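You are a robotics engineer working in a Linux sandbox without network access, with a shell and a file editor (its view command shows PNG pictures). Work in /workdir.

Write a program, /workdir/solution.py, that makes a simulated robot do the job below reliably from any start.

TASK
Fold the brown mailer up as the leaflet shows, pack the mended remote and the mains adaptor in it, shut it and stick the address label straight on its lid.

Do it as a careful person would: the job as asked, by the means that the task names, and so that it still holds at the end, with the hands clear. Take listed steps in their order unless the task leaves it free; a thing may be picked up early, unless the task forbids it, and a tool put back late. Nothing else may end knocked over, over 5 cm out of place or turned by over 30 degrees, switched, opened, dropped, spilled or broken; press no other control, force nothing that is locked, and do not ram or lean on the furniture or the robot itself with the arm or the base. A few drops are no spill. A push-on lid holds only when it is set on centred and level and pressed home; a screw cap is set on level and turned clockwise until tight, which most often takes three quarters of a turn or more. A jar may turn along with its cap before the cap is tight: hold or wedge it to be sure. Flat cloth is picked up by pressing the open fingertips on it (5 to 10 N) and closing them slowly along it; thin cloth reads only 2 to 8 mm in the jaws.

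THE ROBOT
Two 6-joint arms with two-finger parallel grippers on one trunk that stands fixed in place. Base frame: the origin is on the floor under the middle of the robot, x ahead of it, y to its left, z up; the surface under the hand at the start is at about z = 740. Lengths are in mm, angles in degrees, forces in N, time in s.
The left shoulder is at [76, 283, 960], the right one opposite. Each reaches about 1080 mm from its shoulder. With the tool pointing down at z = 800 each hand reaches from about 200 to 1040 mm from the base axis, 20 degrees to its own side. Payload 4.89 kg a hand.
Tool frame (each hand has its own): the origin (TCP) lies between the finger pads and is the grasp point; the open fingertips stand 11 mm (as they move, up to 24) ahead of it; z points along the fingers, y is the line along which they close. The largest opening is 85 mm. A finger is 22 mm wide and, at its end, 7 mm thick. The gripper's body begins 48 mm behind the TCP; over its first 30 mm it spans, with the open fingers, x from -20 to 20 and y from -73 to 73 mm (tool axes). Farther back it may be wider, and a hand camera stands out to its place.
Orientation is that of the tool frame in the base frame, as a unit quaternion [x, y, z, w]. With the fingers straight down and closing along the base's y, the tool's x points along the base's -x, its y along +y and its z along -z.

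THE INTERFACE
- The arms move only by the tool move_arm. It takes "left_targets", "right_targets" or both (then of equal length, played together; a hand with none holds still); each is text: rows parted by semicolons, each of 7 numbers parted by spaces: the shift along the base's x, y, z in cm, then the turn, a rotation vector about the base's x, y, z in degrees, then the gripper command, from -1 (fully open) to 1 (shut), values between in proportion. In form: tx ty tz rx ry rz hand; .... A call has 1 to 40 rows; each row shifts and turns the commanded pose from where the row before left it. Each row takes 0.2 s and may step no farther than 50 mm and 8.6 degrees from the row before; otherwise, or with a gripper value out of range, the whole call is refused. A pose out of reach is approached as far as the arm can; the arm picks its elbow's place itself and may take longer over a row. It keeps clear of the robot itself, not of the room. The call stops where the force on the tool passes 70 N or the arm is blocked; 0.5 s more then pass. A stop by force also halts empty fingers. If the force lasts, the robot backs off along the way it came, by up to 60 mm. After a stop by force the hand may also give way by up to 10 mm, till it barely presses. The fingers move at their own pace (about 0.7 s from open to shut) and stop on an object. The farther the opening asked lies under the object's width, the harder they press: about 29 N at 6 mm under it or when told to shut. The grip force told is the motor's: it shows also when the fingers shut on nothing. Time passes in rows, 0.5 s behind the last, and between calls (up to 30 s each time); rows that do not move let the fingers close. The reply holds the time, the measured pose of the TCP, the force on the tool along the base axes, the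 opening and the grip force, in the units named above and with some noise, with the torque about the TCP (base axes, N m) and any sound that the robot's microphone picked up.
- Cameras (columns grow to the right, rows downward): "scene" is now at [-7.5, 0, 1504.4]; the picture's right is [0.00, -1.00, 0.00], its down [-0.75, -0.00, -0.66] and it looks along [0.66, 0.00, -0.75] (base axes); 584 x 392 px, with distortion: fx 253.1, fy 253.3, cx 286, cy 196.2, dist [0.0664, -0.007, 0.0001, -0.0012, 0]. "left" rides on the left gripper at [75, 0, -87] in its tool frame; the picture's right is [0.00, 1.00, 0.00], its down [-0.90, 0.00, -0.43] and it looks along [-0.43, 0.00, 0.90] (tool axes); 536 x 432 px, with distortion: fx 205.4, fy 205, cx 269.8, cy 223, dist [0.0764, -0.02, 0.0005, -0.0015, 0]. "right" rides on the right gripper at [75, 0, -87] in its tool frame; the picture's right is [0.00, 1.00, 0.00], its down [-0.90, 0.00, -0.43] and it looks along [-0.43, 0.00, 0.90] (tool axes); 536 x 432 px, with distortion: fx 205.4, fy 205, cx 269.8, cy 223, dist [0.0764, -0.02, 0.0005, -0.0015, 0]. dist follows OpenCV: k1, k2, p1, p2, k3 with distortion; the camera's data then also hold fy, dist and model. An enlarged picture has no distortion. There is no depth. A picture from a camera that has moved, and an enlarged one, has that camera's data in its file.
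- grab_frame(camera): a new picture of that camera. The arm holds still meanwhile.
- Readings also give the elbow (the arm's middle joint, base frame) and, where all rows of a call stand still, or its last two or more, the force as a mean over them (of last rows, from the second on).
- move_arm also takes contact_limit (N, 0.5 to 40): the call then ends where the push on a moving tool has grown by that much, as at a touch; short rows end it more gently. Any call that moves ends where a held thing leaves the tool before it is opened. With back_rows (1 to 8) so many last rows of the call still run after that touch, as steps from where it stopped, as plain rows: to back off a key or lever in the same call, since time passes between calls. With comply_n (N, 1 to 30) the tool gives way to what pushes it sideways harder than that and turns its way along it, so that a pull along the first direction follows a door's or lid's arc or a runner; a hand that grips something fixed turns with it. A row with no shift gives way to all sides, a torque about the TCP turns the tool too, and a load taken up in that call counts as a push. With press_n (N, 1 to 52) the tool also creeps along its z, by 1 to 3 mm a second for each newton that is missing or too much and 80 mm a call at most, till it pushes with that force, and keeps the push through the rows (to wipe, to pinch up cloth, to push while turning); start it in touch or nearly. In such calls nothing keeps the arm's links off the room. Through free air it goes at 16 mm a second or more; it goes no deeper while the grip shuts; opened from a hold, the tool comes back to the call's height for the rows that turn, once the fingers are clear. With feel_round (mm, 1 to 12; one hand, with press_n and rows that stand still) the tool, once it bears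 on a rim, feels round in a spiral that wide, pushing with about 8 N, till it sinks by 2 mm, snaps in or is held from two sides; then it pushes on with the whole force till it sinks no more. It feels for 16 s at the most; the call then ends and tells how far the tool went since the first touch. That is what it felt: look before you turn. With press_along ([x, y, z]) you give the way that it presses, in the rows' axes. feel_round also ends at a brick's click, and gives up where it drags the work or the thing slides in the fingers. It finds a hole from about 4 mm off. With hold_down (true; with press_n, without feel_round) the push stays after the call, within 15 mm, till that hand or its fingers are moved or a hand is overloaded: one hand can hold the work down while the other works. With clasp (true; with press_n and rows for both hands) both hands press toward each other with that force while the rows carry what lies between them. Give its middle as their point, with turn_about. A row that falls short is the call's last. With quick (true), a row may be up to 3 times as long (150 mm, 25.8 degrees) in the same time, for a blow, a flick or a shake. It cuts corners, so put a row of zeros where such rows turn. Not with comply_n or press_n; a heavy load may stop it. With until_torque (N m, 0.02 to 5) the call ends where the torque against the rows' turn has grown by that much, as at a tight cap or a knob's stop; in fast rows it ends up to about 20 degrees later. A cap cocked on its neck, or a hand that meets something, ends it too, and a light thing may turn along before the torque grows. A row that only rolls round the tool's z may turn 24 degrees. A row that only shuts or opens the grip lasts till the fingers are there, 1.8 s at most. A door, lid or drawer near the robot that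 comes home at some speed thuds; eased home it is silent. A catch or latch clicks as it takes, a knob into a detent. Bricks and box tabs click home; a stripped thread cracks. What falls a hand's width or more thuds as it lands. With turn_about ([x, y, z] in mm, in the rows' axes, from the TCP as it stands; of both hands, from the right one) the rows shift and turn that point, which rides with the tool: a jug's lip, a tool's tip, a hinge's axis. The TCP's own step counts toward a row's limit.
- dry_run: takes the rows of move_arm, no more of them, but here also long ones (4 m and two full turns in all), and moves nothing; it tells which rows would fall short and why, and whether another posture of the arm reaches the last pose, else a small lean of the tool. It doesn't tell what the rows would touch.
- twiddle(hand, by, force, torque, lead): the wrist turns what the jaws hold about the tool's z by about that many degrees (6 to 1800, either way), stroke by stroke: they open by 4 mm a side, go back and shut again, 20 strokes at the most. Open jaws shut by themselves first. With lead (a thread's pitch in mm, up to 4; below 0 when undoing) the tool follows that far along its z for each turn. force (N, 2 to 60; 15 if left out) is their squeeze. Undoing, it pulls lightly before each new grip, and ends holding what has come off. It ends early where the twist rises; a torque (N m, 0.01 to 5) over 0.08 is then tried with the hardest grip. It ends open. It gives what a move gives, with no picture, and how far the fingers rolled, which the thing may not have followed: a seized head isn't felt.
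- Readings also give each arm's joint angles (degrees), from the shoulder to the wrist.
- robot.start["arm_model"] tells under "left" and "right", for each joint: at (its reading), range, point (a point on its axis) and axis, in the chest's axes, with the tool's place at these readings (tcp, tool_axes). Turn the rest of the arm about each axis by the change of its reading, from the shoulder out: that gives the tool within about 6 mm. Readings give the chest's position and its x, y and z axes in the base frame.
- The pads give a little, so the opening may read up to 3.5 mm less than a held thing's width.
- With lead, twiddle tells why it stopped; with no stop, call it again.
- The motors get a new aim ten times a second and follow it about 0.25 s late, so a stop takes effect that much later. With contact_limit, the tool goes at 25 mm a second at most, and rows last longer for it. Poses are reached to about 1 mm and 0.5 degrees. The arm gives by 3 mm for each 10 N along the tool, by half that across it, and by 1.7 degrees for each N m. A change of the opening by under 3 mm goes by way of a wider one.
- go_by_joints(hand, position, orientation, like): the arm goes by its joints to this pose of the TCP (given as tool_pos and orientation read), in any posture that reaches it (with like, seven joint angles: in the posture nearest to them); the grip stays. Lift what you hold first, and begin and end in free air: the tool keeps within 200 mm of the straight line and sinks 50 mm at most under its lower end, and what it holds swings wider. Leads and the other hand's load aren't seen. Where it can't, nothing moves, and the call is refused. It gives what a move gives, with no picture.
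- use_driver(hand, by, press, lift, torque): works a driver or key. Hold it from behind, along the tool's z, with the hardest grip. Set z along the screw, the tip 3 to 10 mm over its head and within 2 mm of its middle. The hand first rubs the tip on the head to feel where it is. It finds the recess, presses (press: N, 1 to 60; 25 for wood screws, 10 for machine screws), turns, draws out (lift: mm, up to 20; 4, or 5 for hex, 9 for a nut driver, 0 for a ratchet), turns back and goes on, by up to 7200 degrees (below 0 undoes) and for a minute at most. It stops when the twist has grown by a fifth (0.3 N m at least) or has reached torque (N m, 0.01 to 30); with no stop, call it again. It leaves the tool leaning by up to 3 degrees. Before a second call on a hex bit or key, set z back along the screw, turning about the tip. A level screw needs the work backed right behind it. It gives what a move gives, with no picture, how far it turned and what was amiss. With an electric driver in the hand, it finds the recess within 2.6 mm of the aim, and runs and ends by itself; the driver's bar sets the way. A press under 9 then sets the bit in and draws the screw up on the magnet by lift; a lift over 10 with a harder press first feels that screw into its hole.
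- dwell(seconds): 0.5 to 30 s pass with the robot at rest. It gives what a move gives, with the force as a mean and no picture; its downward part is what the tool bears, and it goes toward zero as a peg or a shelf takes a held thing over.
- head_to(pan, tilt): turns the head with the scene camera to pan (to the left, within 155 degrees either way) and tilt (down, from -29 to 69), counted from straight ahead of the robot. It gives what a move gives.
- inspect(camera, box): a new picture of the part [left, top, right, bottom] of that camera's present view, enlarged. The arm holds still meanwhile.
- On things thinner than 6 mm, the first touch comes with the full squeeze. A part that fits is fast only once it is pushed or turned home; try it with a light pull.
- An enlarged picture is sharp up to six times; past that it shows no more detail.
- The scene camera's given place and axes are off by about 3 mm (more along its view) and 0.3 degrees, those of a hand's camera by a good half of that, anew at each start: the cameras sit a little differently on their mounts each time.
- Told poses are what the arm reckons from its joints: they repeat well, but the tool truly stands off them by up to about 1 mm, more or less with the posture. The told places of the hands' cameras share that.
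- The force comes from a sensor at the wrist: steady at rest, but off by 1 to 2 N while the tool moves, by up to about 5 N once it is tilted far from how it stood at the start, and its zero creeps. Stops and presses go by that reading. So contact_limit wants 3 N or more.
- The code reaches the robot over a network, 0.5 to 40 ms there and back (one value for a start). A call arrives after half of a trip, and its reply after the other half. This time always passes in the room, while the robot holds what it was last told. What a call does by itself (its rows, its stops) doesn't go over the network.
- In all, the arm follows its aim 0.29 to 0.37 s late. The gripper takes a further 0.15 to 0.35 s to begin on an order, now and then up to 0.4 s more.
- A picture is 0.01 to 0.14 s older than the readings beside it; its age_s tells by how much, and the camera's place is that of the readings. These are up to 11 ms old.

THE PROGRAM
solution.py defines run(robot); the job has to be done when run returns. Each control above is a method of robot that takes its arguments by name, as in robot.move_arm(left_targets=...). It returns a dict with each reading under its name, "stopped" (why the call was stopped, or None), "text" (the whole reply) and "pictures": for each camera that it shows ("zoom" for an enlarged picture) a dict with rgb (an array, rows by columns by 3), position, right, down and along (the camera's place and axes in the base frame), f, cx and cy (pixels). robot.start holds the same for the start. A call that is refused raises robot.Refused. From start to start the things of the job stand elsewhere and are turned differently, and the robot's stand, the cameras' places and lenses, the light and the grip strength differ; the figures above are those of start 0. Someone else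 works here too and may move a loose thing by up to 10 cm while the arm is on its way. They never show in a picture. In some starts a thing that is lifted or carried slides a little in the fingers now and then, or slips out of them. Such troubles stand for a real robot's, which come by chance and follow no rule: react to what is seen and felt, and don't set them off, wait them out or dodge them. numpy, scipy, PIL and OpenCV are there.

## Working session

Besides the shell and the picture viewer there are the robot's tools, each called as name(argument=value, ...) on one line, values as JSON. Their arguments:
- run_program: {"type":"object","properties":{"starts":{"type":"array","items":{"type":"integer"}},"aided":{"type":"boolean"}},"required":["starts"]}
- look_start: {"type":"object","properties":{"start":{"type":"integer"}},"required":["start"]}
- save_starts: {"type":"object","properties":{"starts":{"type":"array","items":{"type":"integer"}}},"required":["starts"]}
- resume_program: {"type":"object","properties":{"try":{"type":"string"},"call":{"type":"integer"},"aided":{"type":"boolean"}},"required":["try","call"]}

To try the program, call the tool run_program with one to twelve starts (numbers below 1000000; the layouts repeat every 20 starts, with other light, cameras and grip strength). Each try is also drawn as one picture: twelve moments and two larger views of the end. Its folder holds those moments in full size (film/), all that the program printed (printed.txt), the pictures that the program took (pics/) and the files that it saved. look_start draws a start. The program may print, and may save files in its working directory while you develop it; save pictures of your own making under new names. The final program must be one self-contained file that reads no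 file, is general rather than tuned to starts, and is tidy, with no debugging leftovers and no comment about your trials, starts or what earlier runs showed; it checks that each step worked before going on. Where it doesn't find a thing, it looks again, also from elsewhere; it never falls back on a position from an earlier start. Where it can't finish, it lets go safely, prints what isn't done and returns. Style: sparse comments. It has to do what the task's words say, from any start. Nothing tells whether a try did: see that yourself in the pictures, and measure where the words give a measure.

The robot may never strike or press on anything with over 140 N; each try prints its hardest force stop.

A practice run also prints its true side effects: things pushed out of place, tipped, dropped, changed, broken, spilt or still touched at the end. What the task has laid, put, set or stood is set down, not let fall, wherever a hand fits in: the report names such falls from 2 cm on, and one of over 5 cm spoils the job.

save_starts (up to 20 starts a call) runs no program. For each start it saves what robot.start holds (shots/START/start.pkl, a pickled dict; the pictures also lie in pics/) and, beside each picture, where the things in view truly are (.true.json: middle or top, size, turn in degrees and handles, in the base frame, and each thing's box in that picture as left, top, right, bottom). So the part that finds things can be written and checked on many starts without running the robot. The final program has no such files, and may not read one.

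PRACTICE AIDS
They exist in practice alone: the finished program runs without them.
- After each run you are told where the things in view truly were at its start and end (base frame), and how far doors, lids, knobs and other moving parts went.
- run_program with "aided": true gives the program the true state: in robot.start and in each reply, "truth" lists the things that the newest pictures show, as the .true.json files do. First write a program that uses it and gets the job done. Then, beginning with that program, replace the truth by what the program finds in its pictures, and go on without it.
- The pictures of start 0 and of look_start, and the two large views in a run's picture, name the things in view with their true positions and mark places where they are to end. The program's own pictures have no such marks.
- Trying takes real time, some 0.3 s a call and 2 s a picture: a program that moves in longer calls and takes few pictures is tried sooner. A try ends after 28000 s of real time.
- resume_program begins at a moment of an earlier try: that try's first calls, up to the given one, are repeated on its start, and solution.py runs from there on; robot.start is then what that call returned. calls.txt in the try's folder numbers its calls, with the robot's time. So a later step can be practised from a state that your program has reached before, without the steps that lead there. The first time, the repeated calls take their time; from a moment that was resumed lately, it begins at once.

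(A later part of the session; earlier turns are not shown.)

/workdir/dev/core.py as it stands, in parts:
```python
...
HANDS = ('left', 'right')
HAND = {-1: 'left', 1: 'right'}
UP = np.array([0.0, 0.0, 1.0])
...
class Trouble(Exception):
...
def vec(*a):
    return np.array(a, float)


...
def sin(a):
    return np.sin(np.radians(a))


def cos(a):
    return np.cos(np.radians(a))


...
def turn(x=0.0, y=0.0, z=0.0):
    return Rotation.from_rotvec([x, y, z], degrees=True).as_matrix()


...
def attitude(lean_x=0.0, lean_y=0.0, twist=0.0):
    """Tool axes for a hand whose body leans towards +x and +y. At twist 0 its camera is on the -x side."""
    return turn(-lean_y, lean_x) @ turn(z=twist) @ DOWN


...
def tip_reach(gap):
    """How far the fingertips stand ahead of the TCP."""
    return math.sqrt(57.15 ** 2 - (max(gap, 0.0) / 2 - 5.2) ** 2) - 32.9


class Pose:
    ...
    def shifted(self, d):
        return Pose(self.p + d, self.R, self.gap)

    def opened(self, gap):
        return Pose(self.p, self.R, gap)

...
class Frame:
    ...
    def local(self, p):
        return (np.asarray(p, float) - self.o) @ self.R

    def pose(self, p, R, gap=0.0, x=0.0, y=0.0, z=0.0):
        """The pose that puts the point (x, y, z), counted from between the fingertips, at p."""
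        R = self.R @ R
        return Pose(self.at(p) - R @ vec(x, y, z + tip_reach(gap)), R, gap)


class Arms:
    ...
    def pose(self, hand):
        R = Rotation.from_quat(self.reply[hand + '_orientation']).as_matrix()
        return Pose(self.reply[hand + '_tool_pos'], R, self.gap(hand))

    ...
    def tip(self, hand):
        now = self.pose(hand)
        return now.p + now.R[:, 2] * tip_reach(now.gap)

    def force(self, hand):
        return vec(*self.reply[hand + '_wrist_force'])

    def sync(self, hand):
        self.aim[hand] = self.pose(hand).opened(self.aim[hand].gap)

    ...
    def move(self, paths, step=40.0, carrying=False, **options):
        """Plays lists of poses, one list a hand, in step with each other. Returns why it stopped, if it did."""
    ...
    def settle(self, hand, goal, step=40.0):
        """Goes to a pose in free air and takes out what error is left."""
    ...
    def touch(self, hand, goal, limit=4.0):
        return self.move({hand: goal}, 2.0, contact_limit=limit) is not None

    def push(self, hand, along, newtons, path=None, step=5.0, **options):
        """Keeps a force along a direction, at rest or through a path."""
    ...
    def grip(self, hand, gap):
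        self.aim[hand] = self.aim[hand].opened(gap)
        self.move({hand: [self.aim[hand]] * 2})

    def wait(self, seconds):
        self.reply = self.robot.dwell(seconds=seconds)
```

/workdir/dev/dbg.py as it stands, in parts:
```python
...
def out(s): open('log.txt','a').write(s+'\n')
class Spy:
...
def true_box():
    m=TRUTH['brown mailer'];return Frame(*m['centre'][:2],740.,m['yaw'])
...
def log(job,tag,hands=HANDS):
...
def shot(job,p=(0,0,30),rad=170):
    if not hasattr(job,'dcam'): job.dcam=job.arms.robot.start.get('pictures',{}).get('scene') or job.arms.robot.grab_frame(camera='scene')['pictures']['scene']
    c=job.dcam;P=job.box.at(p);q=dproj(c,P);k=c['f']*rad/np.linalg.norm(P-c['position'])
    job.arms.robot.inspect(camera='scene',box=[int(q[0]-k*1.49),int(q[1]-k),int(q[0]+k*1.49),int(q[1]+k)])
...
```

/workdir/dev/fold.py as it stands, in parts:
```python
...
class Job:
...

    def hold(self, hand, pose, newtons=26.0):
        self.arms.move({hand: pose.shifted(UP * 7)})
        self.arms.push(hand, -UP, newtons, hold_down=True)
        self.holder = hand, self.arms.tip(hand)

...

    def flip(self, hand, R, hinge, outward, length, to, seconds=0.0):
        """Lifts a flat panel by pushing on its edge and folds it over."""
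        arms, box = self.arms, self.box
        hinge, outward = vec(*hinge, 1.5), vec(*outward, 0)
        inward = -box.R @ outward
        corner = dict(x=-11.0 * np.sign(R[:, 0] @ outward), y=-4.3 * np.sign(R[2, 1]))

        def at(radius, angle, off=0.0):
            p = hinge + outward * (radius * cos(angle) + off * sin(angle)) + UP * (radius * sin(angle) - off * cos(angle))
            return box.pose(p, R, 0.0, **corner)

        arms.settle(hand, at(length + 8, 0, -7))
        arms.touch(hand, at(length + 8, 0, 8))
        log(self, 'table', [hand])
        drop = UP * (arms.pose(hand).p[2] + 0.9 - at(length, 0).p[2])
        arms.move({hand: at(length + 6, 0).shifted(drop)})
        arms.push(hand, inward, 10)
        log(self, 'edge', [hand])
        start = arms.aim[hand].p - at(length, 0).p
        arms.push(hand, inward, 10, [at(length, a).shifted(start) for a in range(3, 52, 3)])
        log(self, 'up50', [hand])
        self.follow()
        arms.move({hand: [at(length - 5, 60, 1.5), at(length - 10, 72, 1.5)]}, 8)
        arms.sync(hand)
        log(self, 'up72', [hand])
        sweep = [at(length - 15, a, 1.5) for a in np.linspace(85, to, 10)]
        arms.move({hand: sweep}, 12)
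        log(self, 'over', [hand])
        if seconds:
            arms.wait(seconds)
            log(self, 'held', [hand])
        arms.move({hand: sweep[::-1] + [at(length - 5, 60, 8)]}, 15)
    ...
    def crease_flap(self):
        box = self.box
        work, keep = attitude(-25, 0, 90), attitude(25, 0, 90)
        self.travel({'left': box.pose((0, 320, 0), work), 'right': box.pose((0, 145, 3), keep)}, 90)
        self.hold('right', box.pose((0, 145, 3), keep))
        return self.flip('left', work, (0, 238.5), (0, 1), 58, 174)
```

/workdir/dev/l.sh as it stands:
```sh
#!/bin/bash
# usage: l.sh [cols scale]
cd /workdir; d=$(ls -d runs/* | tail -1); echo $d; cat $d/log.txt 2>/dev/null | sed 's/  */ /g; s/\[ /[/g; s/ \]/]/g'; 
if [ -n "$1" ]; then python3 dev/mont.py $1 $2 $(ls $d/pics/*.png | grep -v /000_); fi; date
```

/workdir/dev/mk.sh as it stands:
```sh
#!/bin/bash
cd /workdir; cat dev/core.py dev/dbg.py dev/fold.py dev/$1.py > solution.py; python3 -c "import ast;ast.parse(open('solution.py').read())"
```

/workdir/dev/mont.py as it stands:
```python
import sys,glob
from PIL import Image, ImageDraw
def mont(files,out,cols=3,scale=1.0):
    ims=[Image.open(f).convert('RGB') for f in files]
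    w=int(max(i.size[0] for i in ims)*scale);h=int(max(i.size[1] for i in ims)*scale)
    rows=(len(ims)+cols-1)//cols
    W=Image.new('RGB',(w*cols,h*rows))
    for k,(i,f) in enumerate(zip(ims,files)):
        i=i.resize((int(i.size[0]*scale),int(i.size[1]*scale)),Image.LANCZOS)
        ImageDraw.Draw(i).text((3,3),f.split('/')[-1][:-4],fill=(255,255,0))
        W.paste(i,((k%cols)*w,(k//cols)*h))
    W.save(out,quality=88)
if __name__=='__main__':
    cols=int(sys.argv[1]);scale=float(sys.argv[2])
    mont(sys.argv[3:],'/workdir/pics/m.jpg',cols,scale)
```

```bash
cd /workdir; dev/l.sh
```

```text
runs/014_start0
hold #3 t17 l[0.2 319.4 90.2] e[0.3 -0.7 0.2] F[-1 0 0] r[-0.6 144.8 3.4] e[1.5 -0. 7.1] F[5 -9 26] box[0. 0. 2.] +0.0/0 
[[-0. -0.9 0.4]
 [-1. 0. 0.]
 [-0. -0.4 -0.9]]
above #4 t19 l[3.9 316.2 9.8] e[0.1 0.5 0.] F[-1 0 -1] box[0. 0. 2.] +0.0/0 
touch #5 t21 l[3.7 316.6 1.4] e[0. 0. 0.] F[-1 1 0] box[0. 0. 2.] +0.0/0 
wait #6 t22 l[3.8 316.4 1.4] e[0. -0.2 0.] F[-1 0 0] box[0. 0. 2.] +0.0/0 
low #7 t23 l[4.8 313.3 2.] e[0.7 -0.1 -0.3] F[0 0 -1] box[0. 0. 2.] +0.0/0 
edge #8 t25 l[4.4 308.3 3.5] e[0. 1.5 -0.] F[2 9 -1] box[0. 0. 2.] +0.0/0 
a4 #9 t26 l[4.4 308.1 6.5] e[0. 1.5 -0.] F[1 8 -1] box[0. 0. 2.] +0.0/0 T=4
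a8 #10 t26 l[4.4 307.4 10.5] e[0. 1.5 -0.] F[1 9 -2] box[0. 0. 2.] +0.0/0 T=8
a14 #11 t28 l[3.6 304.3 18.2] e[-0. 1.5 0.] F[-1 0 0] box[0. 0. 2.] +0.0/0 T=0
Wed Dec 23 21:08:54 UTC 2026
```

```bash
cd /workdir; python3 - <<'EOF'
s=open('dev/fold.py').read()
a=s.index("        drop = UP * (arms.pose"); b=s.index("        start = arms.aim[hand].p")
s=s[:a]+'''        level = arms.pose(hand).p[2]
        arms.move({hand: at(length + 5, 0).shifted(UP * (level - 0.6 - at(length, 0).p[2]))})
        for _ in range(4):
            arms.push(hand, inward, 10)
            log(self, 'edge', [hand])
            high = arms.pose(hand).p[2] - level
            if high < 0.7:
                break
            back = arms.aim[hand].shifted(-inward * 3.5)
            arms.move({hand: [back, back, back.shifted(-UP * high)]})
'''+s[b:]
s=s.replace("        log(self, 'up50', [hand])\n","        log(self, 'up50', [hand])\n        if arms.force(hand) @ inward > -4:\n            raise Trouble('lost the edge')\n")
open('dev/fold.py','w').write(s)
EOF
cat > dev/e7.py <<'EOF'
def run(robot):
    job=Job(Spy(robot));a=job.arms;job.box=b=true_box()
    at=job.crease_flap();h='left'
    for t in (10,30,90):
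        sweep=[at(43,x,1.5) for x in np.linspace(70,174,10)]
        a.move({h:sweep},15)
        for i in range(max(1,t//30)): a.wait(min(t,30));
        log(job,'held%d'%t,[h])
        a.move({h:sweep[::-1]},15);log(job,'free',[h])
    a.wait(30);log(job,'rest',[h])
    a.move({h:[at(75,70),at(80,100),at(80,130),at(50,150,-22)]},15)
    R=attitude(-25,0,90)
    def back(x): return b.pose((0,238.5+40*cos(x)-1.5*sin(x),1.5+40*sin(x)+1.5*cos(x)),R,0,x=-11,y=4.3*-np.sign(R[2,1]))
    for x in (70,40,5):
        sweep=[back(y) for y in np.linspace(155,x,10)]
        a.move({h:sweep},15);log(job,'back%d'%x,[h])
        a.move({h:sweep[::-1]},15);log(job,'free',[h])
EOF
dev/mk.sh e7
```

```text
(no output)
```

resume_program(try="010_start0", call=5, aided=true)

```text
start 0: the program crashed; ended at 28 s after 8 calls; force stops 0; side effects: px mailer lid is still touched; picture: runs/015_start0/film.png
truly, at the start (base frame, mm): brown mailer middle [606.0, 53.0, 741.0], turned -104.0 degrees; mended remote middle [622.0, 327.0, 748.0], turned -84.0 degrees; brown mailer inside top [610.0, 52.0, 743.0], turned -104.0 degrees; mains adaptor middle [760.0, 282.0, 751.0], turned -24.0 degrees; address label middle [665.0, -315.0, 815.0], turned -101.0 degrees; brown mailer right inner wall middle [556.0, -146.0, 741.0], turned to 0.0 degrees (shut 90.0, open 0.0); brown mailer right wall top middle [565.0, -111.0, 741.0], turned to 0.0 degrees (shut 90.0, open 0.0); brown mailer right outer wall middle [573.0, -77.0, 741.0], turned to -0.0 degrees (shut 90.0, open 0.0); brown mailer right back ear middle [663.0, -89.0, 741.0], turned to 0.0 degrees (shut 90.0, open 0.0); label feeder middle [701.0, -322.0, 777.0], turned -101.0 degrees; brown mailer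 right front ear middle [488.0, -45.0, 741.0], turned to -0.0 degrees (shut 90.0, open 0.0); brown mailer right lid wing middle [755.0, -101.0, 741.0], turned to 0.0 degrees (shut 90.0, open 0.0); brown mailer left front ear middle [548.0, 195.0, 741.0], turned to -0.0 degrees (shut 90.0, open 0.0); brown mailer left inner wall middle [655.0, 252.0, 741.0], turned to 0.0 degrees (shut 90.0, open 0.0); brown mailer back wall middle [695.0, 31.0, 741.0], turned to -0.0 degrees (shut 90.0, open 0.0); brown mailer left wall top middle [647.0, 217.0, 741.0], turned to 0.0 degrees (shut 90.0, open 0.0)
truly, at the end (base frame, mm): brown mailer middle [584.0, 42.0, 742.0], turned -101.0 degrees; mended remote middle [622.0, 327.0, 748.0], turned -84.0 degrees; brown mailer inside top [588.0, 41.0, 743.0], turned -101.0 degrees; mains adaptor middle [760.0, 282.0, 751.0], turned -24.0 degrees; address label middle [665.0, -315.0, 815.0], turned -101.0 degrees; brown mailer lid middle [762.0, 8.0, 741.0], turned to 0.1 degrees (shut 90.0, open 0.0); brown mailer back wall middle [674.0, 25.0, 741.0], turned to -0.1 degrees (shut 90.0, open 0.0); brown mailer tuck flap middle [847.0, -8.0, 741.0], turned to 0.0 degrees (shut 90.0, open 0.0); brown mailer right lid wing middle [742.0, -104.0, 742.0], turned to 0.2 degrees (shut 90.0, open 0.0); brown mailer right back ear middle [650.0, -97.0, 742.0], turned to 0.2 degrees (shut 90.0, open 0.0); brown mailer left lid wing middle [784.0, 119.0, 742.0], turned to 0.2 degrees (shut 90.0, open 0.0); brown mailer left back ear middle [696.0, 146.0, 742.0], turned to 0.1 degrees (shut 90.0, open 0.0); brown mailer right outer wall middle [559.0, -89.0, 742.0], turned to 0.0 degrees (shut 90.0, open 0.0); brown mailer left outer wall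 middle [609.0, 173.0, 742.0], turned to 0.1 degrees (shut 90.0, open 0.0); brown mailer right wall top middle [552.0, -125.0, 742.0], turned to 0.0 degrees (shut 90.0, open 0.0); brown mailer left wall top middle [616.0, 208.0, 742.0], turned to 0.0 degrees (shut 90.0, open 0.0)
truly, parts that move: brown mailer right inner wall turns from 90 (shut) to 0 (open) degrees: 0 at the start, 0 to 0 on the way, 0 at the end; brown mailer right wall top turns from 90 (shut) to 0 (open) degrees: 0 at the start, 0 to 0 on the way, 0 at the end; brown mailer right outer wall turns from 90 (shut) to 0 (open) degrees: -0 at the start, -0 to -0 on the way, 0 at the end; brown mailer right back ear turns from 90 (shut) to 0 (open) degrees: 0 at the start, 0 to 0.2 on the way, 0.2 at the end; brown mailer right front ear turns from 90 (shut) to 0 (open) degrees: -0 at the start, -0 to -0 on the way, 0 at the end; brown mailer right lid wing turns from 90 (shut) to 0 (open) degrees: 0 at the start, 0 to 0.2 on the way, 0.2 at the end; brown mailer left front ear turns from 90 (shut) to 0 (open) degrees: -0 at the start, -0 to -0 on the way, 0 at the end; brown mailer left inner wall turns from 90 (shut) to 0 (open) degrees: 0 at the start, 0 to 0 on the way, 0 at the end
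Traceback (most recent call last):
  File "solution.py", line 319, in run
    at=job.crease_flap();h='left'
  File "solution.py", line 316, in crease_flap
    return self.flip('left', work, (0, 238.5), (0, 1), 58, 174)
           ~~~~~~~~~^^^^^^^^^^^^^^^^^^^^^^^^^^^^^^^^^^^^^^^^^^^
  File "solution.py", line 295, in flip
    raise Trouble('lost the edge')
<run_path>.Trouble: lost the edge
```

```bash
cd /workdir; dev/l.sh
```

```text
runs/015_start0
table #5 t22 l[4.1 316.8 1.4] e[0. 0. 0.] F[-1 1 0] box[0. 0. 2.] +0.0/0 
edge #7 t24 l[3.5 308.4 1.5] e[0. 1.5 -0.] F[0 9 0] box[0. 0. 2.] +0.0/0 
up50 #8 t28 l[3.9 269. 46.] e[-0. 1.5 0.] F[0 0 0] box[0. 0. 2.] +0.0/0 
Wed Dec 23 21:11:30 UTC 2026
```

```bash
cd /workdir; sed -i 's/arms.push(hand, inward, 10/arms.push(hand, inward, thrust/; s/length, to, seconds=0.0)/length, to, thrust=16.0, seconds=0.0)/; s/newtons=26.0/newtons=36.0/; s/level - 0.6 - at/level - 1.2 - at/' dev/fold.py; dev/mk.sh e7
```

```text
(no output)
```

resume_program(try="010_start0", call=5, aided=true)

```text
start 0: the program crashed; ended at 28 s after 9 calls; force stops 0; side effects: px mailer lid is still touched; picture: runs/016_start0/film.png
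truly, at the start (base frame, mm): brown mailer middle [606.0, 53.0, 741.0], turned -104.0 degrees; mended remote middle [622.0, 327.0, 748.0], turned -84.0 degrees; brown mailer inside top [610.0, 52.0, 743.0], turned -104.0 degrees; mains adaptor middle [760.0, 282.0, 751.0], turned -24.0 degrees; address label middle [665.0, -315.0, 815.0], turned -101.0 degrees; brown mailer right inner wall middle [556.0, -146.0, 741.0], turned to 0.0 degrees (shut 90.0, open 0.0); brown mailer right wall top middle [565.0, -111.0, 741.0], turned to 0.0 degrees (shut 90.0, open 0.0); brown mailer right outer wall middle [573.0, -77.0, 741.0], turned to -0.0 degrees (shut 90.0, open 0.0); brown mailer right back ear middle [663.0, -89.0, 741.0], turned to 0.0 degrees (shut 90.0, open 0.0); label feeder middle [701.0, -322.0, 777.0], turned -101.0 degrees; brown mailer right front ear middle [488.0, -45.0, 741.0], turned to -0.0 degrees (shut 90.0, open 0.0); brown mailer right lid wing middle [755.0, -101.0, 741.0], turned to 0.0 degrees (shut 90.0, open 0.0); brown mailer left front ear middle [548.0, 195.0, 741.0], turned to -0.0 degrees (shut 90.0, open 0.0); brown mailer left inner wall middle [655.0, 252.0, 741.0], turned to 0.0 degrees (shut 90.0, open 0.0); brown mailer back wall middle [695.0, 31.0, 741.0], turned to -0.0 degrees (shut 90.0, open 0.0); brown mailer left wall top middle [647.0, 217.0, 741.0], turned to 0.0 degrees (shut 90.0, open 0.0)
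truly, at the end (base frame, mm): brown mailer middle [584.0, 42.0, 742.0], turned -101.0 degrees; mended remote middle [622.0, 327.0, 748.0], turned -84.0 degrees; brown mailer inside top [588.0, 41.0, 743.0], turned -101.0 degrees; mains adaptor middle [760.0, 282.0, 751.0], turned -24.0 degrees; address label middle [665.0, -315.0, 815.0], turned -101.0 degrees; brown mailer lid middle [762.0, 8.0, 741.0], turned to 0.1 degrees (shut 90.0, open 0.0); brown mailer back wall middle [674.0, 25.0, 741.0], turned to -0.1 degrees (shut 90.0, open 0.0); brown mailer tuck flap middle [846.0, -8.0, 750.0], turned to 17.2 degrees (shut 90.0, open 0.0); brown mailer right lid wing middle [742.0, -104.0, 742.0], turned to 0.4 degrees (shut 90.0, open 0.0); brown mailer right back ear middle [650.0, -97.0, 742.0], turned to 0.2 degrees (shut 90.0, open 0.0); brown mailer left lid wing middle [784.0, 119.0, 742.0], turned to 0.4 degrees (shut 90.0, open 0.0); brown mailer left back ear middle [696.0, 146.0, 742.0], turned to 0.2 degrees (shut 90.0, open 0.0); brown mailer right outer wall middle [559.0, -89.0, 742.0], turned to 0.0 degrees (shut 90.0, open 0.0); brown mailer left outer wall middle [609.0, 173.0, 742.0], turned to 0.1 degrees (shut 90.0, open 0.0); brown mailer right wall top middle [552.0, -125.0, 742.0], turned to 0.0 degrees (shut 90.0, open 0.0); brown mailer left wall top middle [616.0, 208.0, 742.0], turned to 0.0 degrees (shut 90.0, open 0.0)
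truly, parts that move: brown mailer right inner wall turns from 90 (shut) to 0 (open) degrees: 0 at the start, 0 to 0 on the way, 0 at the end; brown mailer right wall top turns from 90 (shut) to 0 (open) degrees: 0 at the start, 0 to 0 on the way, 0 at the end; brown mailer right outer wall turns from 90 (shut) to 0 (open) degrees: -0 at the start, -0 to -0 on the way, 0 at the end; brown mailer right back ear turns from 90 (shut) to 0 (open) degrees: 0 at the start, 0 to 0.2 on the way, 0.2 at the end; brown mailer right front ear turns from 90 (shut) to 0 (open) degrees: -0 at the start, -0 to -0 on the way, 0 at the end; brown mailer right lid wing turns from 90 (shut) to 0 (open) degrees: 0 at the start, 0 to 0.4 on the way, 0.4 at the end; brown mailer left front ear turns from 90 (shut) to 0 (open) degrees: -0 at the start, -0 to -0 on the way, 0 at the end; brown mailer left inner wall turns from 90 (shut) to 0 (open) degrees: 0 at the start, 0 to 0 on the way, 0 at the end
Traceback (most recent call last):
  File "solution.py", line 319, in run
    at=job.crease_flap();h='left'
  File "solution.py", line 316, in crease_flap
    return self.flip('left', work, (0, 238.5), (0, 1), 58, 174)
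           ~~~~~~~~~^^^^^^^^^^^^^^^^^^^^^^^^^^^^^^^^^^^^^^^^^^^
  File "solution.py", line 295, in flip
    raise Trouble('lost the edge')
<run_path>.Trouble: lost the edge
```

```bash
cd /workdir; dev/l.sh
```

```text
runs/016_start0
table #6 t21 l[3.4 315.9 1.6] e[0. 0. 0.] F[-1 -1 0] box[0. 0. 2.] +0.0/0 
edge #8 t24 l[4. 308.5 1.7] e[0. 2.4 -0.] F[2 17 -1] box[0. 0. 2.] +0.0/0 
up50 #9 t28 l[4.7 285.9 44.7] e[-0. 2.4 0.] F[-1 0 0] box[0. 0. 2.] +0.0/0 T=17
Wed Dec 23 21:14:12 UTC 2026
```

```bash
cd /workdir; cat > dev/e7.py <<'EOF'
def run(robot):
    job=Job(Spy(robot));a=job.arms;job.box=b=true_box();h='left'
    R=attitude(-25,0,90)
    a.aim[h]=Pose(a.aim[h].p,b.R@R,0)
    at=lambda r,x,up=0: b.pose((0,238.5+r*cos(x),r*sin(x)+up),R,0,x=11,y=-4.3*np.sign(R[2,1]))
    def rel():
        p=b.local(a.tip(h))-(0,238.5+11,1.6+1.5);T=ANG['T'][0]
        out('   r %.1f off %.1f T %.1f'%(p[1]*cos(T)+p[2]*sin(T),p[2]*cos(T)-p[1]*sin(T),T))
    x0=0
    for x in (12,24,30,36,42,48):
        s=a.aim[h].p-at(58,x0).p
        a.push(h,b.R@vec(0,-1,0),16,[at(58,y).shifted(s) for y in range(x0+3,x+1,3)]);log(job,'a%d'%x,[h]);rel();x0=x
        if ANG['T'][0]<x-10: break
EOF
dev/mk.sh e7
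```

```text
(no output)
```

resume_program(try="016_start0", call=13, aided=true)

```text
start 0: the program ran to its end; ended at 31 s after 6 calls; force stops 0; side effects: px mailer lid is still touched; px mailer flap is still touched; picture: runs/017_start0/film.png
truly, at the start (base frame, mm): brown mailer middle [606.0, 53.0, 741.0], turned -104.0 degrees; mended remote middle [622.0, 327.0, 748.0], turned -84.0 degrees; brown mailer inside top [610.0, 52.0, 743.0], turned -104.0 degrees; mains adaptor middle [760.0, 282.0, 751.0], turned -24.0 degrees; address label middle [665.0, -315.0, 815.0], turned -101.0 degrees; brown mailer right inner wall middle [556.0, -146.0, 741.0], turned to 0.0 degrees (shut 90.0, open 0.0); brown mailer right wall top middle [565.0, -111.0, 741.0], turned to 0.0 degrees (shut 90.0, open 0.0); brown mailer right outer wall middle [573.0, -77.0, 741.0], turned to -0.0 degrees (shut 90.0, open 0.0); brown mailer right back ear middle [663.0, -89.0, 741.0], turned to 0.0 degrees (shut 90.0, open 0.0); label feeder middle [701.0, -322.0, 777.0], turned -101.0 degrees; brown mailer right front ear middle [488.0, -45.0, 741.0], turned to -0.0 degrees (shut 90.0, open 0.0); brown mailer right lid wing middle [755.0, -101.0, 741.0], turned to 0.0 degrees (shut 90.0, open 0.0); brown mailer left front ear middle [548.0, 195.0, 741.0], turned to -0.0 degrees (shut 90.0, open 0.0); brown mailer left inner wall middle [655.0, 252.0, 741.0], turned to 0.0 degrees (shut 90.0, open 0.0); brown mailer back wall middle [695.0, 31.0, 741.0], turned to -0.0 degrees (shut 90.0, open 0.0); brown mailer left wall top middle [647.0, 217.0, 741.0], turned to 0.0 degrees (shut 90.0, open 0.0)
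truly, at the end (base frame, mm): brown mailer middle [584.0, 42.0, 742.0], turned -101.0 degrees; mended remote middle [622.0, 327.0, 748.0], turned -84.0 degrees; brown mailer inside top [588.0, 41.0, 743.0], turned -101.0 degrees; mains adaptor middle [760.0, 282.0, 751.0], turned -24.0 degrees; address label middle [665.0, -315.0, 815.0], turned -101.0 degrees; brown mailer lid middle [762.0, 8.0, 741.0], turned to 0.1 degrees (shut 90.0, open 0.0); brown mailer tuck flap middle [838.0, -7.0, 763.0], turned to 48.0 degrees (shut 90.0, open 0.0); brown mailer back wall middle [674.0, 25.0, 741.0], turned to -0.1 degrees (shut 90.0, open 0.0); brown mailer right lid wing middle [742.0, -104.0, 742.0], turned to 0.4 degrees (shut 90.0, open 0.0); brown mailer right back ear middle [650.0, -97.0, 742.0], turned to 0.2 degrees (shut 90.0, open 0.0); brown mailer left lid wing middle [784.0, 119.0, 742.0], turned to 0.4 degrees (shut 90.0, open 0.0); brown mailer left back ear middle [696.0, 146.0, 742.0], turned to 0.2 degrees (shut 90.0, open 0.0); brown mailer right outer wall middle [559.0, -89.0, 742.0], turned to 0.0 degrees (shut 90.0, open 0.0); brown mailer left outer wall middle [609.0, 173.0, 742.0], turned to 0.1 degrees (shut 90.0, open 0.0); brown mailer right wall top middle [552.0, -125.0, 742.0], turned to 0.0 degrees (shut 90.0, open 0.0); brown mailer left wall top middle [616.0, 208.0, 742.0], turned to 0.0 degrees (shut 90.0, open 0.0)
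truly, parts that move: brown mailer right inner wall turns from 90 (shut) to 0 (open) degrees: 0 at the start, 0 to 0 on the way, 0 at the end; brown mailer right wall top turns from 90 (shut) to 0 (open) degrees: 0 at the start, 0 to 0 on the way, 0 at the end; brown mailer right outer wall turns from 90 (shut) to 0 (open) degrees: -0 at the start, -0 to -0 on the way, 0 at the end; brown mailer right back ear turns from 90 (shut) to 0 (open) degrees: 0 at the start, 0 to 0.2 on the way, 0.2 at the end; brown mailer right front ear turns from 90 (shut) to 0 (open) degrees: -0 at the start, -0 to -0 on the way, 0 at the end; brown mailer right lid wing turns from 90 (shut) to 0 (open) degrees: 0 at the start, 0 to 0.4 on the way, 0.4 at the end; brown mailer left front ear turns from 90 (shut) to 0 (open) degrees: -0 at the start, -0 to -0 on the way, 0 at the end; brown mailer left inner wall turns from 90 (shut) to 0 (open) degrees: 0 at the start, 0 to 0 on the way, 0 at the end
```

```bash
cd /workdir; dev/l.sh; tail -3 runs/016_start0/calls.txt
```

```text
runs/017_start0
a12 #1 t26 l[4.1 307.1 12.1] e[0. 2.4 -0.] F[1 15 -1] box[0. 0. 2.] +0.0/0 T=10
 r 58.3 off -1.6 T 10.4
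a24 #2 t27 l[4.2 303.5 24.] e[0. 2.4 -0.] F[-1 12 0] box[0. 0. 2.] +0.0/0 T=22
 r 57.9 off -1.4 T 22.5
a30 #3 t28 l[4.1 301. 29.9] e[0. 2.4 -0.] F[1 12 1] box[0. 0. 2.] +0.0/0 T=29
 r 58.1 off -1.4 T 28.9
a36 #4 t29 l[3.9 297.6 35.4] e[0. 2.4 -0.] F[-1 11 2] box[0. 0. 2.] +0.0/0 T=35
 r 57.9 off -1.4 T 35.3
a42 #5 t30 l[3.9 293.8 40.] e[0. 2.4 -0.] F[-1 9 2] box[0. 0. 2.] +0.0/0 T=41
 r 57.7 off -1.1 T 40.9
a48 #6 t31 l[4. 288.9 45.1] e[0. 2.4 -0.] F[-1 8 2] box[0. 0. 2.] +0.0/0 T=48
 r 57.6 off -1.2 T 48.0
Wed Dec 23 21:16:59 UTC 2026
12 22.1 s move_arm
13 24.1 s move_arm
14 28.1 s move_arm
```

```bash
cd /workdir; python3 - <<'EOF'
s=open('dev/fold.py').read()
a=s.index("        level = arms.pose(hand).p[2]"); b=s.index("        log(self, 'up50'")
s=s[:a]+'''        hinge[2] += arms.pose(hand).p[2] - at(length, 0, 1.5).p[2]
        radius, sink = length - 1.0, 2.5
        arms.move({hand: at(length + 7, 0, 1.0)})
        for _ in range(6):
            arms.move({hand: at(radius, 0, sink)}, 3)
            log(self, 'edge', [hand])
            force = -arms.force(hand) @ inward
            high = arms.pose(hand).p[2] - at(length, 0, 1.5).p[2]
            if high > 0.7:
                sink += high
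                arms.move({hand: [at(radius + force / 3 + 1, 0, sink - high)] * 2})
            elif force > thrust - 2:
                break
            radius -= max(0.0, thrust - force) * 0.25
        shift = (arms.pose(hand).p - at(length, 0).p) @ box.R @ outward
        hinge += shift * outward
        arms.move({hand: [at(radius - shift, a, sink) for a in range(3, 49, 3)]})
'''+s[b:]
s=s.replace("[at(length - 5, 60, 1.5), at(length - 10, 72, 1.5)]","[at(length - 8, 54, 2), at(length - 12, 72, 1.5)]")
open('dev/fold.py','w').write(s)
EOF
cat > dev/e7.py <<'EOF'
def run(robot):
    job=Job(Spy(robot));a=job.arms;job.box=b=true_box()
    try: at=job.crease_flap();h='left'
    except Trouble: return
    for t in (10,30,90):
        sweep=[at(43,x,1.5) for x in np.linspace(70,174,10)]
        a.move({h:sweep},15)
        for i in range(max(1,t//30)): a.wait(min(t,30));
        log(job,'held%d'%t,[h])
        a.move({h:sweep[::-1]},15);log(job,'free',[h])
    a.wait(30);log(job,'rest',[h])
    a.move({h:[at(75,70),at(80,100),at(80,130),at(50,150,-22)]},15)
    R=attitude(-25,0,90)
    def back(x): return b.pose((0,238.5+40*cos(x)-1.5*sin(x),1.5+40*sin(x)+1.5*cos(x)),R,0,x=-11,y=4.3*-np.sign(R[2,1]))
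    for x in (70,40,5):
        sweep=[back(y) for y in np.linspace(155,x,10)]
        a.move({h:sweep},15);log(job,'back%d'%x,[h])
        a.move({h:sweep[::-1]},15);log(job,'free',[h])
EOF
dev/mk.sh e7
```

```text
(no output)
```

resume_program(try="010_start0", call=5, aided=true)

```text
start 0: the program ran to its end; ended at 233 s after 33 calls; force stops 0; side effects: px mailer lid is still touched; picture: runs/018_start0/film.png
truly, at the start (base frame, mm): brown mailer middle [606.0, 53.0, 741.0], turned -104.0 degrees; mended remote middle [622.0, 327.0, 748.0], turned -84.0 degrees; brown mailer inside top [610.0, 52.0, 743.0], turned -104.0 degrees; mains adaptor middle [760.0, 282.0, 751.0], turned -24.0 degrees; address label middle [665.0, -315.0, 815.0], turned -101.0 degrees; brown mailer right inner wall middle [556.0, -146.0, 741.0], turned to 0.0 degrees (shut 90.0, open 0.0); brown mailer right wall top middle [565.0, -111.0, 741.0], turned to 0.0 degrees (shut 90.0, open 0.0); brown mailer right outer wall middle [573.0, -77.0, 741.0], turned to -0.0 degrees (shut 90.0, open 0.0); brown mailer right back ear middle [663.0, -89.0, 741.0], turned to 0.0 degrees (shut 90.0, open 0.0); label feeder middle [701.0, -322.0, 777.0], turned -101.0 degrees; brown mailer right front ear middle [488.0, -45.0, 741.0], turned to -0.0 degrees (shut 90.0, open 0.0); brown mailer right lid wing middle [755.0, -101.0, 741.0], turned to 0.0 degrees (shut 90.0, open 0.0); brown mailer left front ear middle [548.0, 195.0, 741.0], turned to -0.0 degrees (shut 90.0, open 0.0); brown mailer left inner wall middle [655.0, 252.0, 741.0], turned to 0.0 degrees (shut 90.0, open 0.0); brown mailer back wall middle [695.0, 31.0, 741.0], turned to -0.0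 degrees (shut 90.0, open 0.0); brown mailer left wall top middle [647.0, 217.0, 741.0], turned to 0.0 degrees (shut 90.0, open 0.0)
truly, at the end (base frame, mm): brown mailer middle [585.0, 42.0, 742.0], turned -101.0 degrees; mended remote middle [622.0, 327.0, 748.0], turned -84.0 degrees; brown mailer inside top [589.0, 42.0, 743.0], turned -101.0 degrees; mains adaptor middle [760.0, 282.0, 751.0], turned -24.0 degrees; address label middle [665.0, -315.0, 815.0], turned -101.0 degrees; brown mailer lid middle [763.0, 8.0, 741.0], turned to 0.1 degrees (shut 90.0, open 0.0); brown mailer back wall middle [675.0, 25.0, 741.0], turned to -0.1 degrees (shut 90.0, open 0.0); brown mailer tuck flap middle [844.0, -7.0, 756.0], turned to 30.7 degrees (shut 90.0, open 0.0); brown mailer left lid wing middle [785.0, 120.0, 742.0], turned to 0.9 degrees (shut 90.0, open 0.0); brown mailer right lid wing middle [742.0, -103.0, 742.0], turned to 1.0 degrees (shut 90.0, open 0.0); brown mailer right back ear middle [650.0, -96.0, 742.0], turned to 0.4 degrees (shut 90.0, open 0.0); brown mailer left back ear middle [697.0, 147.0, 742.0], turned to 0.3 degrees (shut 90.0, open 0.0); brown mailer right outer wall middle [560.0, -89.0, 742.0], turned to 0.0 degrees (shut 90.0, open 0.0); brown mailer left outer wall middle [610.0, 173.0, 742.0], turned to -0.0 degrees (shut 90.0, open 0.0); brown mailer right wall top middle [553.0, -124.0, 742.0], turned to 0.0 degrees (shut 90.0, open 0.0); brown mailer left wall top middle [617.0, 209.0, 742.0], turned to 0.0 degrees (shut 90.0, open 0.0)
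truly, parts that move: brown mailer right inner wall turns from 90 (shut) to 0 (open) degrees: 0 at the start, 0 to 0 on the way, 0 at the end; brown mailer right wall top turns from 90 (shut) to 0 (open) degrees: 0 at the start, 0 to 0 on the way, 0 at the end; brown mailer right outer wall turns from 90 (shut) to 0 (open) degrees: -0 at the start, -0 to -0 on the way, 0 at the end; brown mailer right back ear turns from 90 (shut) to 0 (open) degrees: 0 at the start, 0 to 0.4 on the way, 0.4 at the end; brown mailer right front ear turns from 90 (shut) to 0 (open) degrees: -0 at the start, -0 to -0 on the way, 0 at the end; brown mailer right lid wing turns from 90 (shut) to 0 (open) degrees: 0 at the start, 0 to 1.1 on the way, 1 at the end; brown mailer left front ear turns from 90 (shut) to 0 (open) degrees: -0 at the start, -0 to -0 on the way, 0 at the end; brown mailer left inner wall turns from 90 (shut) to 0 (open) degrees: 0 at the start, 0 to 0 on the way, 0 at the end
```

```bash
cd /workdir; dev/l.sh
```

```text
runs/018_start0
table #6 t21 l[4. 315.6 1.4] e[0. 0. 0.] F[-1 -1 0] box[0. 0. 2.] +0.0/0 
edge #8 t23 l[3.8 308.5 1.4] e[0. 1.8 1.1] F[1 8 0] box[0. 0. 2.] +0.0/0 
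edge #9 t24 l[3.8 308.3 1.7] e[-0. 3.5 1.4] F[1 13 -1] box[0. 0. 2.] +0.0/0 
edge #10 t25 l[3.8 308.3 1.7] e[-0. 4.2 1.4] F[1 15 0] box[0. 0. 2.] +0.0/0 
up50 #11 t29 l[3.5 290.2 44.1] e[-0.4 2.2 3.] F[1 9 4] box[0. 0. 2.] +0.0/0 T=46
up72 #12 t30 l[4.2 269.5 56.8] e[0. 0. 0.] F[0 9 16] box[0.1 -0.1 2.] +0.0/0 T=70
over #13 t33 l[3.7 207. 8.5] e[-0.2 -0.3 -0.3] F[1 8 18] box[0.1 -0.1 2.] +0.0/0 T=172
free #14 t36 l[3.6 279. 33.3] e[-0.1 -4.1 -11.3] F[0 0 -1] box[0.1 -0.1 2.] +0.0/0 T=92
held10 #16 t49 l[3.6 206.4 8.5] e[-0.3 -0.8 -0.3] F[0 8 19] box[0.2 -0.3 2.] +0.0/0 T=172
free #17 t52 l[3.4 261.1 32.1] e[-0.4 -4.6 -10.6] F[-1 0 -1] box[0.2 -0.3 2.] +0.0/0 T=104
held30 #19 t85 l[3.3 206.4 8.5] e[-0.6 -0.8 -0.3] F[0 7 19] box[0.2 -0.3 2.] +0.0/0 T=172
free #20 t87 l[3.4 261.5 31.4] e[-0.3 -4.2 -11.3] F[-1 0 0] box[0.2 -0.3 2.] +0.0/0 T=104
held90 #24 t181 l[3.3 206.2 8.6] e[-0.5 -1. -0.2] F[-1 7 19] box[0.2 -0.3 2.] +0.0/0 T=172
free #25 t184 l[3.6 261.2 31.5] e[-0.1 -4.5 -11.2] F[-1 0 0] box[0.2 -0.3 2.] +0.0/0 T=104
rest #26 t214 l[3.6 261.6 31.5] e[-0.2 -4.1 -11.2] F[-1 1 0] box[-0. 0.7 2.] +0.0/0 
back70 #28 t220 l[3.3 235.5 30.8] e[-0.5 -3.9 -10.6] F[0 0 0] box[-0. 0.7 2.] +0.0/0 T=72
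free #29 t223 l[3.6 186.5 8.4] e[-0.1 -3.8 -10.4] F[-2 1 0] box[-0. 0.7 2.] +0.0/0 T=84
back40 #30 t225 l[3.3 252.3 19.9] e[-0.4 -4.5 -10.2] F[0 0 2] box[-0. 0.7 2.] +0.0/0 T=33
free #31 t228 l[3.5 186.3 7.8] e[-0.2 -3.9 -11.] F[-1 0 0] box[-0. 0.7 2.] +0.0/0 T=65
back5 #32 t230 l[3.4 262.9 3.4] e[-0.4 -3.9 -4.9] F[-2 -7 11] box[-0. 0.7 2.] +0.0/0 T=-0
free #33 t233 l[3.4 185.7 8.2] e[-0.4 -4.5 -10.6] F[0 1 0] box[-0. 0.7 2.] +0.0/0 T=31
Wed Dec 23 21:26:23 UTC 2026
```

```bash
cd /workdir
cat > dev/fold.py <<'EOF'


SAFE = 170.0
GIVE = 0.25
CAMERA = {-1: 0.0, 0: 90.0, 1: 180.0}


class Job:
    def __init__(self, robot):
        self.arms = Arms(robot)
        self.box = None
        self.holder = None

    def rise(self, hands, height=SAFE):
        paths = {h: self.over(self.arms.aim[h], height) for h in hands}
        paths = {h: p for h, p in paths.items() if p.p[2] > self.arms.aim[h].p[2] + 1}
        if self.holder and self.holder[0] in paths:
            self.let_up()
        if paths:
            self.arms.move(paths)
        for h in paths:
            self.arms.sync(h)

    def over(self, pose, height=SAFE):
        tip = pose.p[2] + pose.R[2, 2] * tip_reach(pose.gap)
        return pose.shifted(UP * max(0.0, self.box.o[2] + height - tip))

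    def travel(self, goals, height=SAFE):
        """Brings the hands over their goals, by way of a safe height."""
        self.rise(goals, height)
        self.arms.move({h: self.over(g, height) for h, g in goals.items()})

    def hold(self, hand, pose, newtons=34.0, brace=(0, 0)):
        """Pins the card to the table with a fingertip, braced against the push to come."""
        arms = self.arms
        arms.settle(hand, pose.shifted(UP * 8))
        zero = arms.force(hand)
        want = UP * newtons - self.box.R @ vec(*brace, 0)
        arms.move({hand: pose.shifted(-UP * 1.5)}, 5)
        self.holder = hand, arms.tip(hand)
        for share in (0.6, 1, 1, 1):
            miss = want * share - (arms.force(hand) - zero)
            if share == 1 and np.linalg.norm(miss) < 4:
                break
            arms.move({hand: arms.aim[hand].shifted(-miss * GIVE)}, 3)
        self.follow()
        log(self, 'hold', [hand])

    def let_up(self):
        hand = self.holder[0]
        self.arms.move({hand: self.arms.pose(hand).opened(self.arms.aim[hand].gap).shifted(UP * 1.5)}, 5)
        self.holder = None

    def follow(self):
        """The card moves with the finger that holds it down."""
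        hand, was = self.holder
        now = self.arms.tip(hand)
        self.box.o[:2] += (now - was)[:2]
        self.holder = hand, now

    def lift_edge(self, hand, R, hinge, outward, length, thrust):
        """Breaks a crease by pushing on the panel's edge and raising it by friction."""
        arms, box = self.arms, self.box
        hinge, outward = vec(*hinge, 1.5), vec(*outward, 0)
        inward = -box.R @ outward
        corner = dict(x=-11.0 * np.sign(R[:, 0] @ outward), y=-4.3 * np.sign(round(R[2, 1], 2)))

        def at(radius, angle, off=0.0):
            p = hinge + outward * (radius * cos(angle) + off * sin(angle)) + UP * (radius * sin(angle) - off * cos(angle))
            return box.pose(p, R, 0.0, **corner)

        arms.settle(hand, at(length + 8, 0, -6))
        arms.touch(hand, at(length + 8, 0, 8))
        log(self, 'table', [hand])
        hinge[2] += arms.pose(hand).p[2] - at(length, 0, 1.5).p[2]
        radius, sink = length - thrust * GIVE * 0.6, 2.5
        arms.move({hand: at(length + 7, 0, 0.5)})
        zero = arms.force(hand)
        for _ in range(6):
            arms.move({hand: at(radius, 0, sink)}, 3)
            log(self, 'edge', [hand])
            force = (zero - arms.force(hand)) @ inward
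            high = arms.pose(hand).p[2] - at(length, 0, 1.5).p[2]
            if high > 0.7:
                sink += high
                arms.move({hand: [at(radius + force / 3 + 1, 0, sink - high)] * 2})
            elif force > thrust - 2:
                break
            radius -= max(0.0, thrust - force) * GIVE * 1.1
        self.follow()
        shift = (arms.pose(hand).p - at(length, 0).p) @ box.R @ outward
        radius = length + (arms.aim[hand].p - arms.pose(hand).p) @ box.R @ outward
        box.o -= inward * shift
        arms.move({hand: [at(radius, a, sink) for a in range(3, 43, 3)]})
        log(self, 'up', [hand])
        if (zero - arms.force(hand)) @ inward < thrust / 4:
            raise Trouble('lost the edge')
        arms.move({hand: [at(length + 2, 42), at(length + 6, 20, 3), at(length + 6, 0, -3)]}, 10)
        self.follow()

    def fold_over(self, hand, R, hinge, outward, length, to, seconds=6.0):
        """Pushes a raised panel over and keeps it there till the crease has set."""
        arms, box = self.arms, self.box
        hinge, outward = vec(*hinge, 1.5), vec(*outward, 0)
        lead = -11.0 * np.sign(R[:, 0] @ outward)
        slope = R[:, 2] @ outward / R[2, 2]

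        def under(angle):
            edge = hinge + (outward * cos(angle) + UP * sin(angle)) * length + outward * 1.5 * sin(angle)
            depth = min(edge[2] - 5 - 22 * abs(slope), np.interp(angle, (20, 70), (20, 12)))
            return box.pose(edge - (UP + outward * slope) * depth, R, 0.0, x=lead)

        def upon(angle):
            normal = outward * sin(angle) - UP * cos(angle)
            stand = 1.5 + 11 * abs(normal @ R[:, 0]) + 4.3 * abs(normal @ R[:, 1])
            return box.pose(hinge + (outward * cos(angle) + UP * sin(angle)) * (length - 19) + normal * stand, R)

        arms.settle(hand, under(15).shifted(box.R @ outward * 8), 15)
        sweep = [under(a) for a in range(15, 76, 6)] + [upon(a) for a in np.linspace(90, to, 8)]
        arms.move({hand: sweep}, 10)
        log(self, 'over', [hand])
        arms.wait(seconds)
        arms.move({hand: sweep[:9:-1] + [under(0.6 * to - 15)]}, 15)
        self.follow()
        log(self, 'free', [hand])

    def crease_wing(self, side):
        box, work, keep = self.box, HAND[side], HAND[-side]
        R = attitude(-2 * side, 0, CAMERA[side])
        pin = box.pose((-25 * side, 192, 3), attitude(-20 * side, 0, CAMERA[-side]), x=11)
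        self.travel({work: box.pose((164 * side, 192, 0), R), keep: pin}, 90)
        self.hold(keep, pin, 26, (4 * side, 0))
        self.lift_edge(work, R, (89.3 * side, 192), (side, 0), 55.7, 11)
        self.fold_over(work, attitude(8 * side, 0, CAMERA[side]), (89.3 * side, 192), (side, 0), 55.7, 160)

    def crease_flap(self):
        box = self.box
        R = attitude(-22, -2, CAMERA[0])
        pin = box.pose((0, 145, 3), attitude(22, 0, CAMERA[0]))
        self.travel({'left': box.pose((0, 315, 0), R), 'right': pin}, 90)
        self.hold('right', pin, 34, (0, 8))
        self.lift_edge('left', R, (0, 238.5), (0, 1), 58, 16)
        self.fold_over('left', R, (0, 238.5), (0, 1), 58, 170)

    def raise_back(self):
        arms, box = self.arms, self.box

        def on_wing(wall, lid, gap=0.0):
            joint = vec(89.3, 59 + 65 * cos(wall), 1.5 + 65 * sin(wall))
            return box.pose(joint + turn(x=lid) @ vec(0, 58, 10 + tip_reach(0) - tip_reach(gap)), attitude(0, -lid, CAMERA[0]), gap)

        pin = box.pose((-25, -25, 3), attitude(-15, -25, CAMERA[0]), x=11)
        self.travel({'left': pin, 'right': on_wing(0, 0, 40)}, 90)
        self.hold('left', pin)
        arms.settle('right', on_wing(0, 0, 40), 20)
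        arms.grip('right', 0)
        log(self, 'pinch')
        path = lambda a, b, n: [on_wing(*x) for x in np.linspace(a, b, n + 1)[1:]]
        last = 0, 0
        for goal in ((30, 28), (60, 40), (90, 45), (120, 45), (140, 45), (153, 45)):
            arms.move({'right': path(last, goal, 6)}, 10)
            log(self, 'back%d' % goal[0])
            last = goal
        arms.wait(7)
        arms.move({'right': path(last, (90, 25), 10)}, 10)
        log(self, 'rest')
        arms.grip('right', 40)
        arms.move({'right': arms.aim['right'].shifted(-arms.aim['right'].R[:, 2] * 60)})
        self.follow()
        log(self, 'free')
EOF
cat > dev/e7.py <<'EOF'
def run(robot):
    job=Job(Spy(robot));a=job.arms;job.box=b=true_box()
    try:
        job.crease_wing(-1);job.crease_wing(1);job.crease_flap();job.raise_back()
    except Trouble as e: out(str(e))
    job.rise(HANDS,200);shot(job,(0,60,30))
EOF
dev/mk.sh e7
```

```text
(no output)
```

resume_program(try="010_start0", call=5, aided=true)

```text
start 0: the program ran to its end; ended at 39 s after 23 calls; force stops 0; side effects: none; picture: runs/019_start0/film.png
truly, at the start (base frame, mm): brown mailer middle [606.0, 53.0, 741.0], turned -104.0 degrees; mended remote middle [622.0, 327.0, 748.0], turned -84.0 degrees; brown mailer inside top [610.0, 52.0, 743.0], turned -104.0 degrees; mains adaptor middle [760.0, 282.0, 751.0], turned -24.0 degrees; address label middle [665.0, -315.0, 815.0], turned -101.0 degrees; brown mailer right inner wall middle [556.0, -146.0, 741.0], turned to 0.0 degrees (shut 90.0, open 0.0); brown mailer right wall top middle [565.0, -111.0, 741.0], turned to 0.0 degrees (shut 90.0, open 0.0); brown mailer right outer wall middle [573.0, -77.0, 741.0],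 turned to -0.0 degrees (shut 90.0, open 0.0); brown mailer right back ear middle [663.0, -89.0, 741.0], turned to 0.0 degrees (shut 90.0, open 0.0); label feeder middle [701.0, -322.0, 777.0], turned -101.0 degrees; brown mailer right front ear middle [488.0, -45.0, 741.0], turned to -0.0 degrees (shut 90.0, open 0.0); brown mailer right lid wing middle [755.0, -101.0, 741.0], turned to 0.0 degrees (shut 90.0, open 0.0); brown mailer left front ear middle [548.0, 195.0, 741.0], turned to -0.0 degrees (shut 90.0, open 0.0); brown mailer left inner wall middle [655.0, 252.0, 741.0], turned to 0.0 degrees (shut 90.0, open 0.0); brown mailer back wall middle [695.0, 31.0, 741.0], turned to -0.0 degrees (shut 90.0, open 0.0); brown mailer left wall top middle [647.0, 217.0, 741.0], turned to 0.0 degrees (shut 90.0, open 0.0)
truly, at the end (base frame, mm): brown mailer middle [581.0, 33.0, 742.0], turned -101.0 degrees; mended remote middle [622.0, 327.0, 748.0], turned -84.0 degrees; brown mailer inside top [585.0, 32.0, 743.0], turned -101.0 degrees; mains adaptor middle [760.0, 282.0, 751.0], turned -24.0 degrees; address label middle [665.0, -315.0, 815.0], turned -101.0 degrees; brown mailer left lid wing middle [782.0, 109.0, 742.0], turned to 0.0 degrees (shut 90.0, open 0.0); brown mailer lid middle [759.0, -2.0, 741.0], turned to 0.0 degrees (shut 90.0, open 0.0); brown mailer tuck flap middle [844.0, -19.0, 742.0], turned to 0.1 degrees (shut 90.0, open 0.0); brown mailer left back ear middle [694.0, 137.0, 742.0], turned to 0.0 degrees (shut 90.0, open 0.0); brown mailer right lid wing middle [738.0, -114.0, 742.0], turned to 0.1 degrees (shut 90.0, open 0.0); brown mailer back wall middle [671.0, 15.0, 742.0], turned to -0.0 degrees (shut 90.0, open 0.0); brown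 mailer right back ear middle [646.0, -106.0, 742.0], turned to 0.2 degrees (shut 90.0, open 0.0); brown mailer left outer wall middle [607.0, 164.0, 742.0], turned to 0.0 degrees (shut 90.0, open 0.0); brown mailer left wall top middle [614.0, 199.0, 742.0], turned to 0.0 degrees (shut 90.0, open 0.0); brown mailer left inner wall middle [621.0, 234.0, 742.0], turned to 0.0 degrees (shut 90.0, open 0.0); brown mailer right outer wall middle [556.0, -98.0, 742.0], turned to 0.0 degrees (shut 90.0, open 0.0)
truly, parts that move: brown mailer right inner wall turns from 90 (shut) to 0 (open) degrees: 0 at the start, 0 to 0 on the way, 0 at the end; brown mailer right wall top turns from 90 (shut) to 0 (open) degrees: 0 at the start, 0 to 0 on the way, 0 at the end; brown mailer right outer wall turns from 90 (shut) to 0 (open) degrees: -0 at the start, -0 to -0 on the way, 0 at the end; brown mailer right back ear turns from 90 (shut) to 0 (open) degrees: 0 at the start, 0 to 0.2 on the way, 0.2 at the end; brown mailer right front ear turns from 90 (shut) to 0 (open) degrees: -0 at the start, -0 to -0 on the way, 0 at the end; brown mailer right lid wing turns from 90 (shut) to 0 (open) degrees: 0 at the start, 0 to 0.1 on the way, 0.1 at the end; brown mailer left front ear turns from 90 (shut) to 0 (open) degrees: -0 at the start, -0 to -0 on the way, 0 at the end; brown mailer left inner wall turns from 90 (shut) to 0 (open) degrees: 0 at the start, 0 to 0 on the way, 0 at the end
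```

```bash
cd /workdir; dev/l.sh 1 1
```

```text
runs/019_start0
hold #8 t21 r[15.1 192.3 6.5] e[1.2 2.1 12.5] F[5 -3 24] box[0.1 0. 2.] +0.0/0 
table #11 t26 l[-163.7 192.5 0.1] e[0. 0. 0.] F[-1 0 4] box[0.1 0. 2.] +0.0/0 
edge #13 t28 l[-156.6 192. 0.] e[-2.1 -0.1 0.9] F[-5 0 4] box[1.1 0.2 2.] +0.0/0 
edge #14 t28 l[-154.8 192.1 0.1] e[-2. 0. 1.] F[-6 0 5] box[2. 0.4 2.] +0.0/0 
edge #15 t29 l[-153.5 192.3 0.1] e[-2.4 0.2 1.] F[-6 0 5] box[3.2 -0.4 2.] +0.0/0 
edge #16 t30 l[-151.4 192.4 0.1] e[-2. 0.3 1.] F[-6 0 5] box[5.2 -0. 2.] +0.0/0 
edge #17 t31 l[-149.3 192.3 0.1] e[-1.5 0.3 1.] F[-5 0 4] box[6.4 -0.8 2.] +0.0/0 
edge #18 t32 l[-148.2 192.5 0.2] e[-2.2 0.4 1.1] F[-7 0 4] box[7.3 -0.6 2.] +0.0/0 
up #19 t35 l[-142.2 191.8 34.7] e[-0.2 -0.3 -0.9] F[0 1 0] box[1.5 -1.1 2.] +0.0/0 
lost the edge
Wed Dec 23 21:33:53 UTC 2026
```

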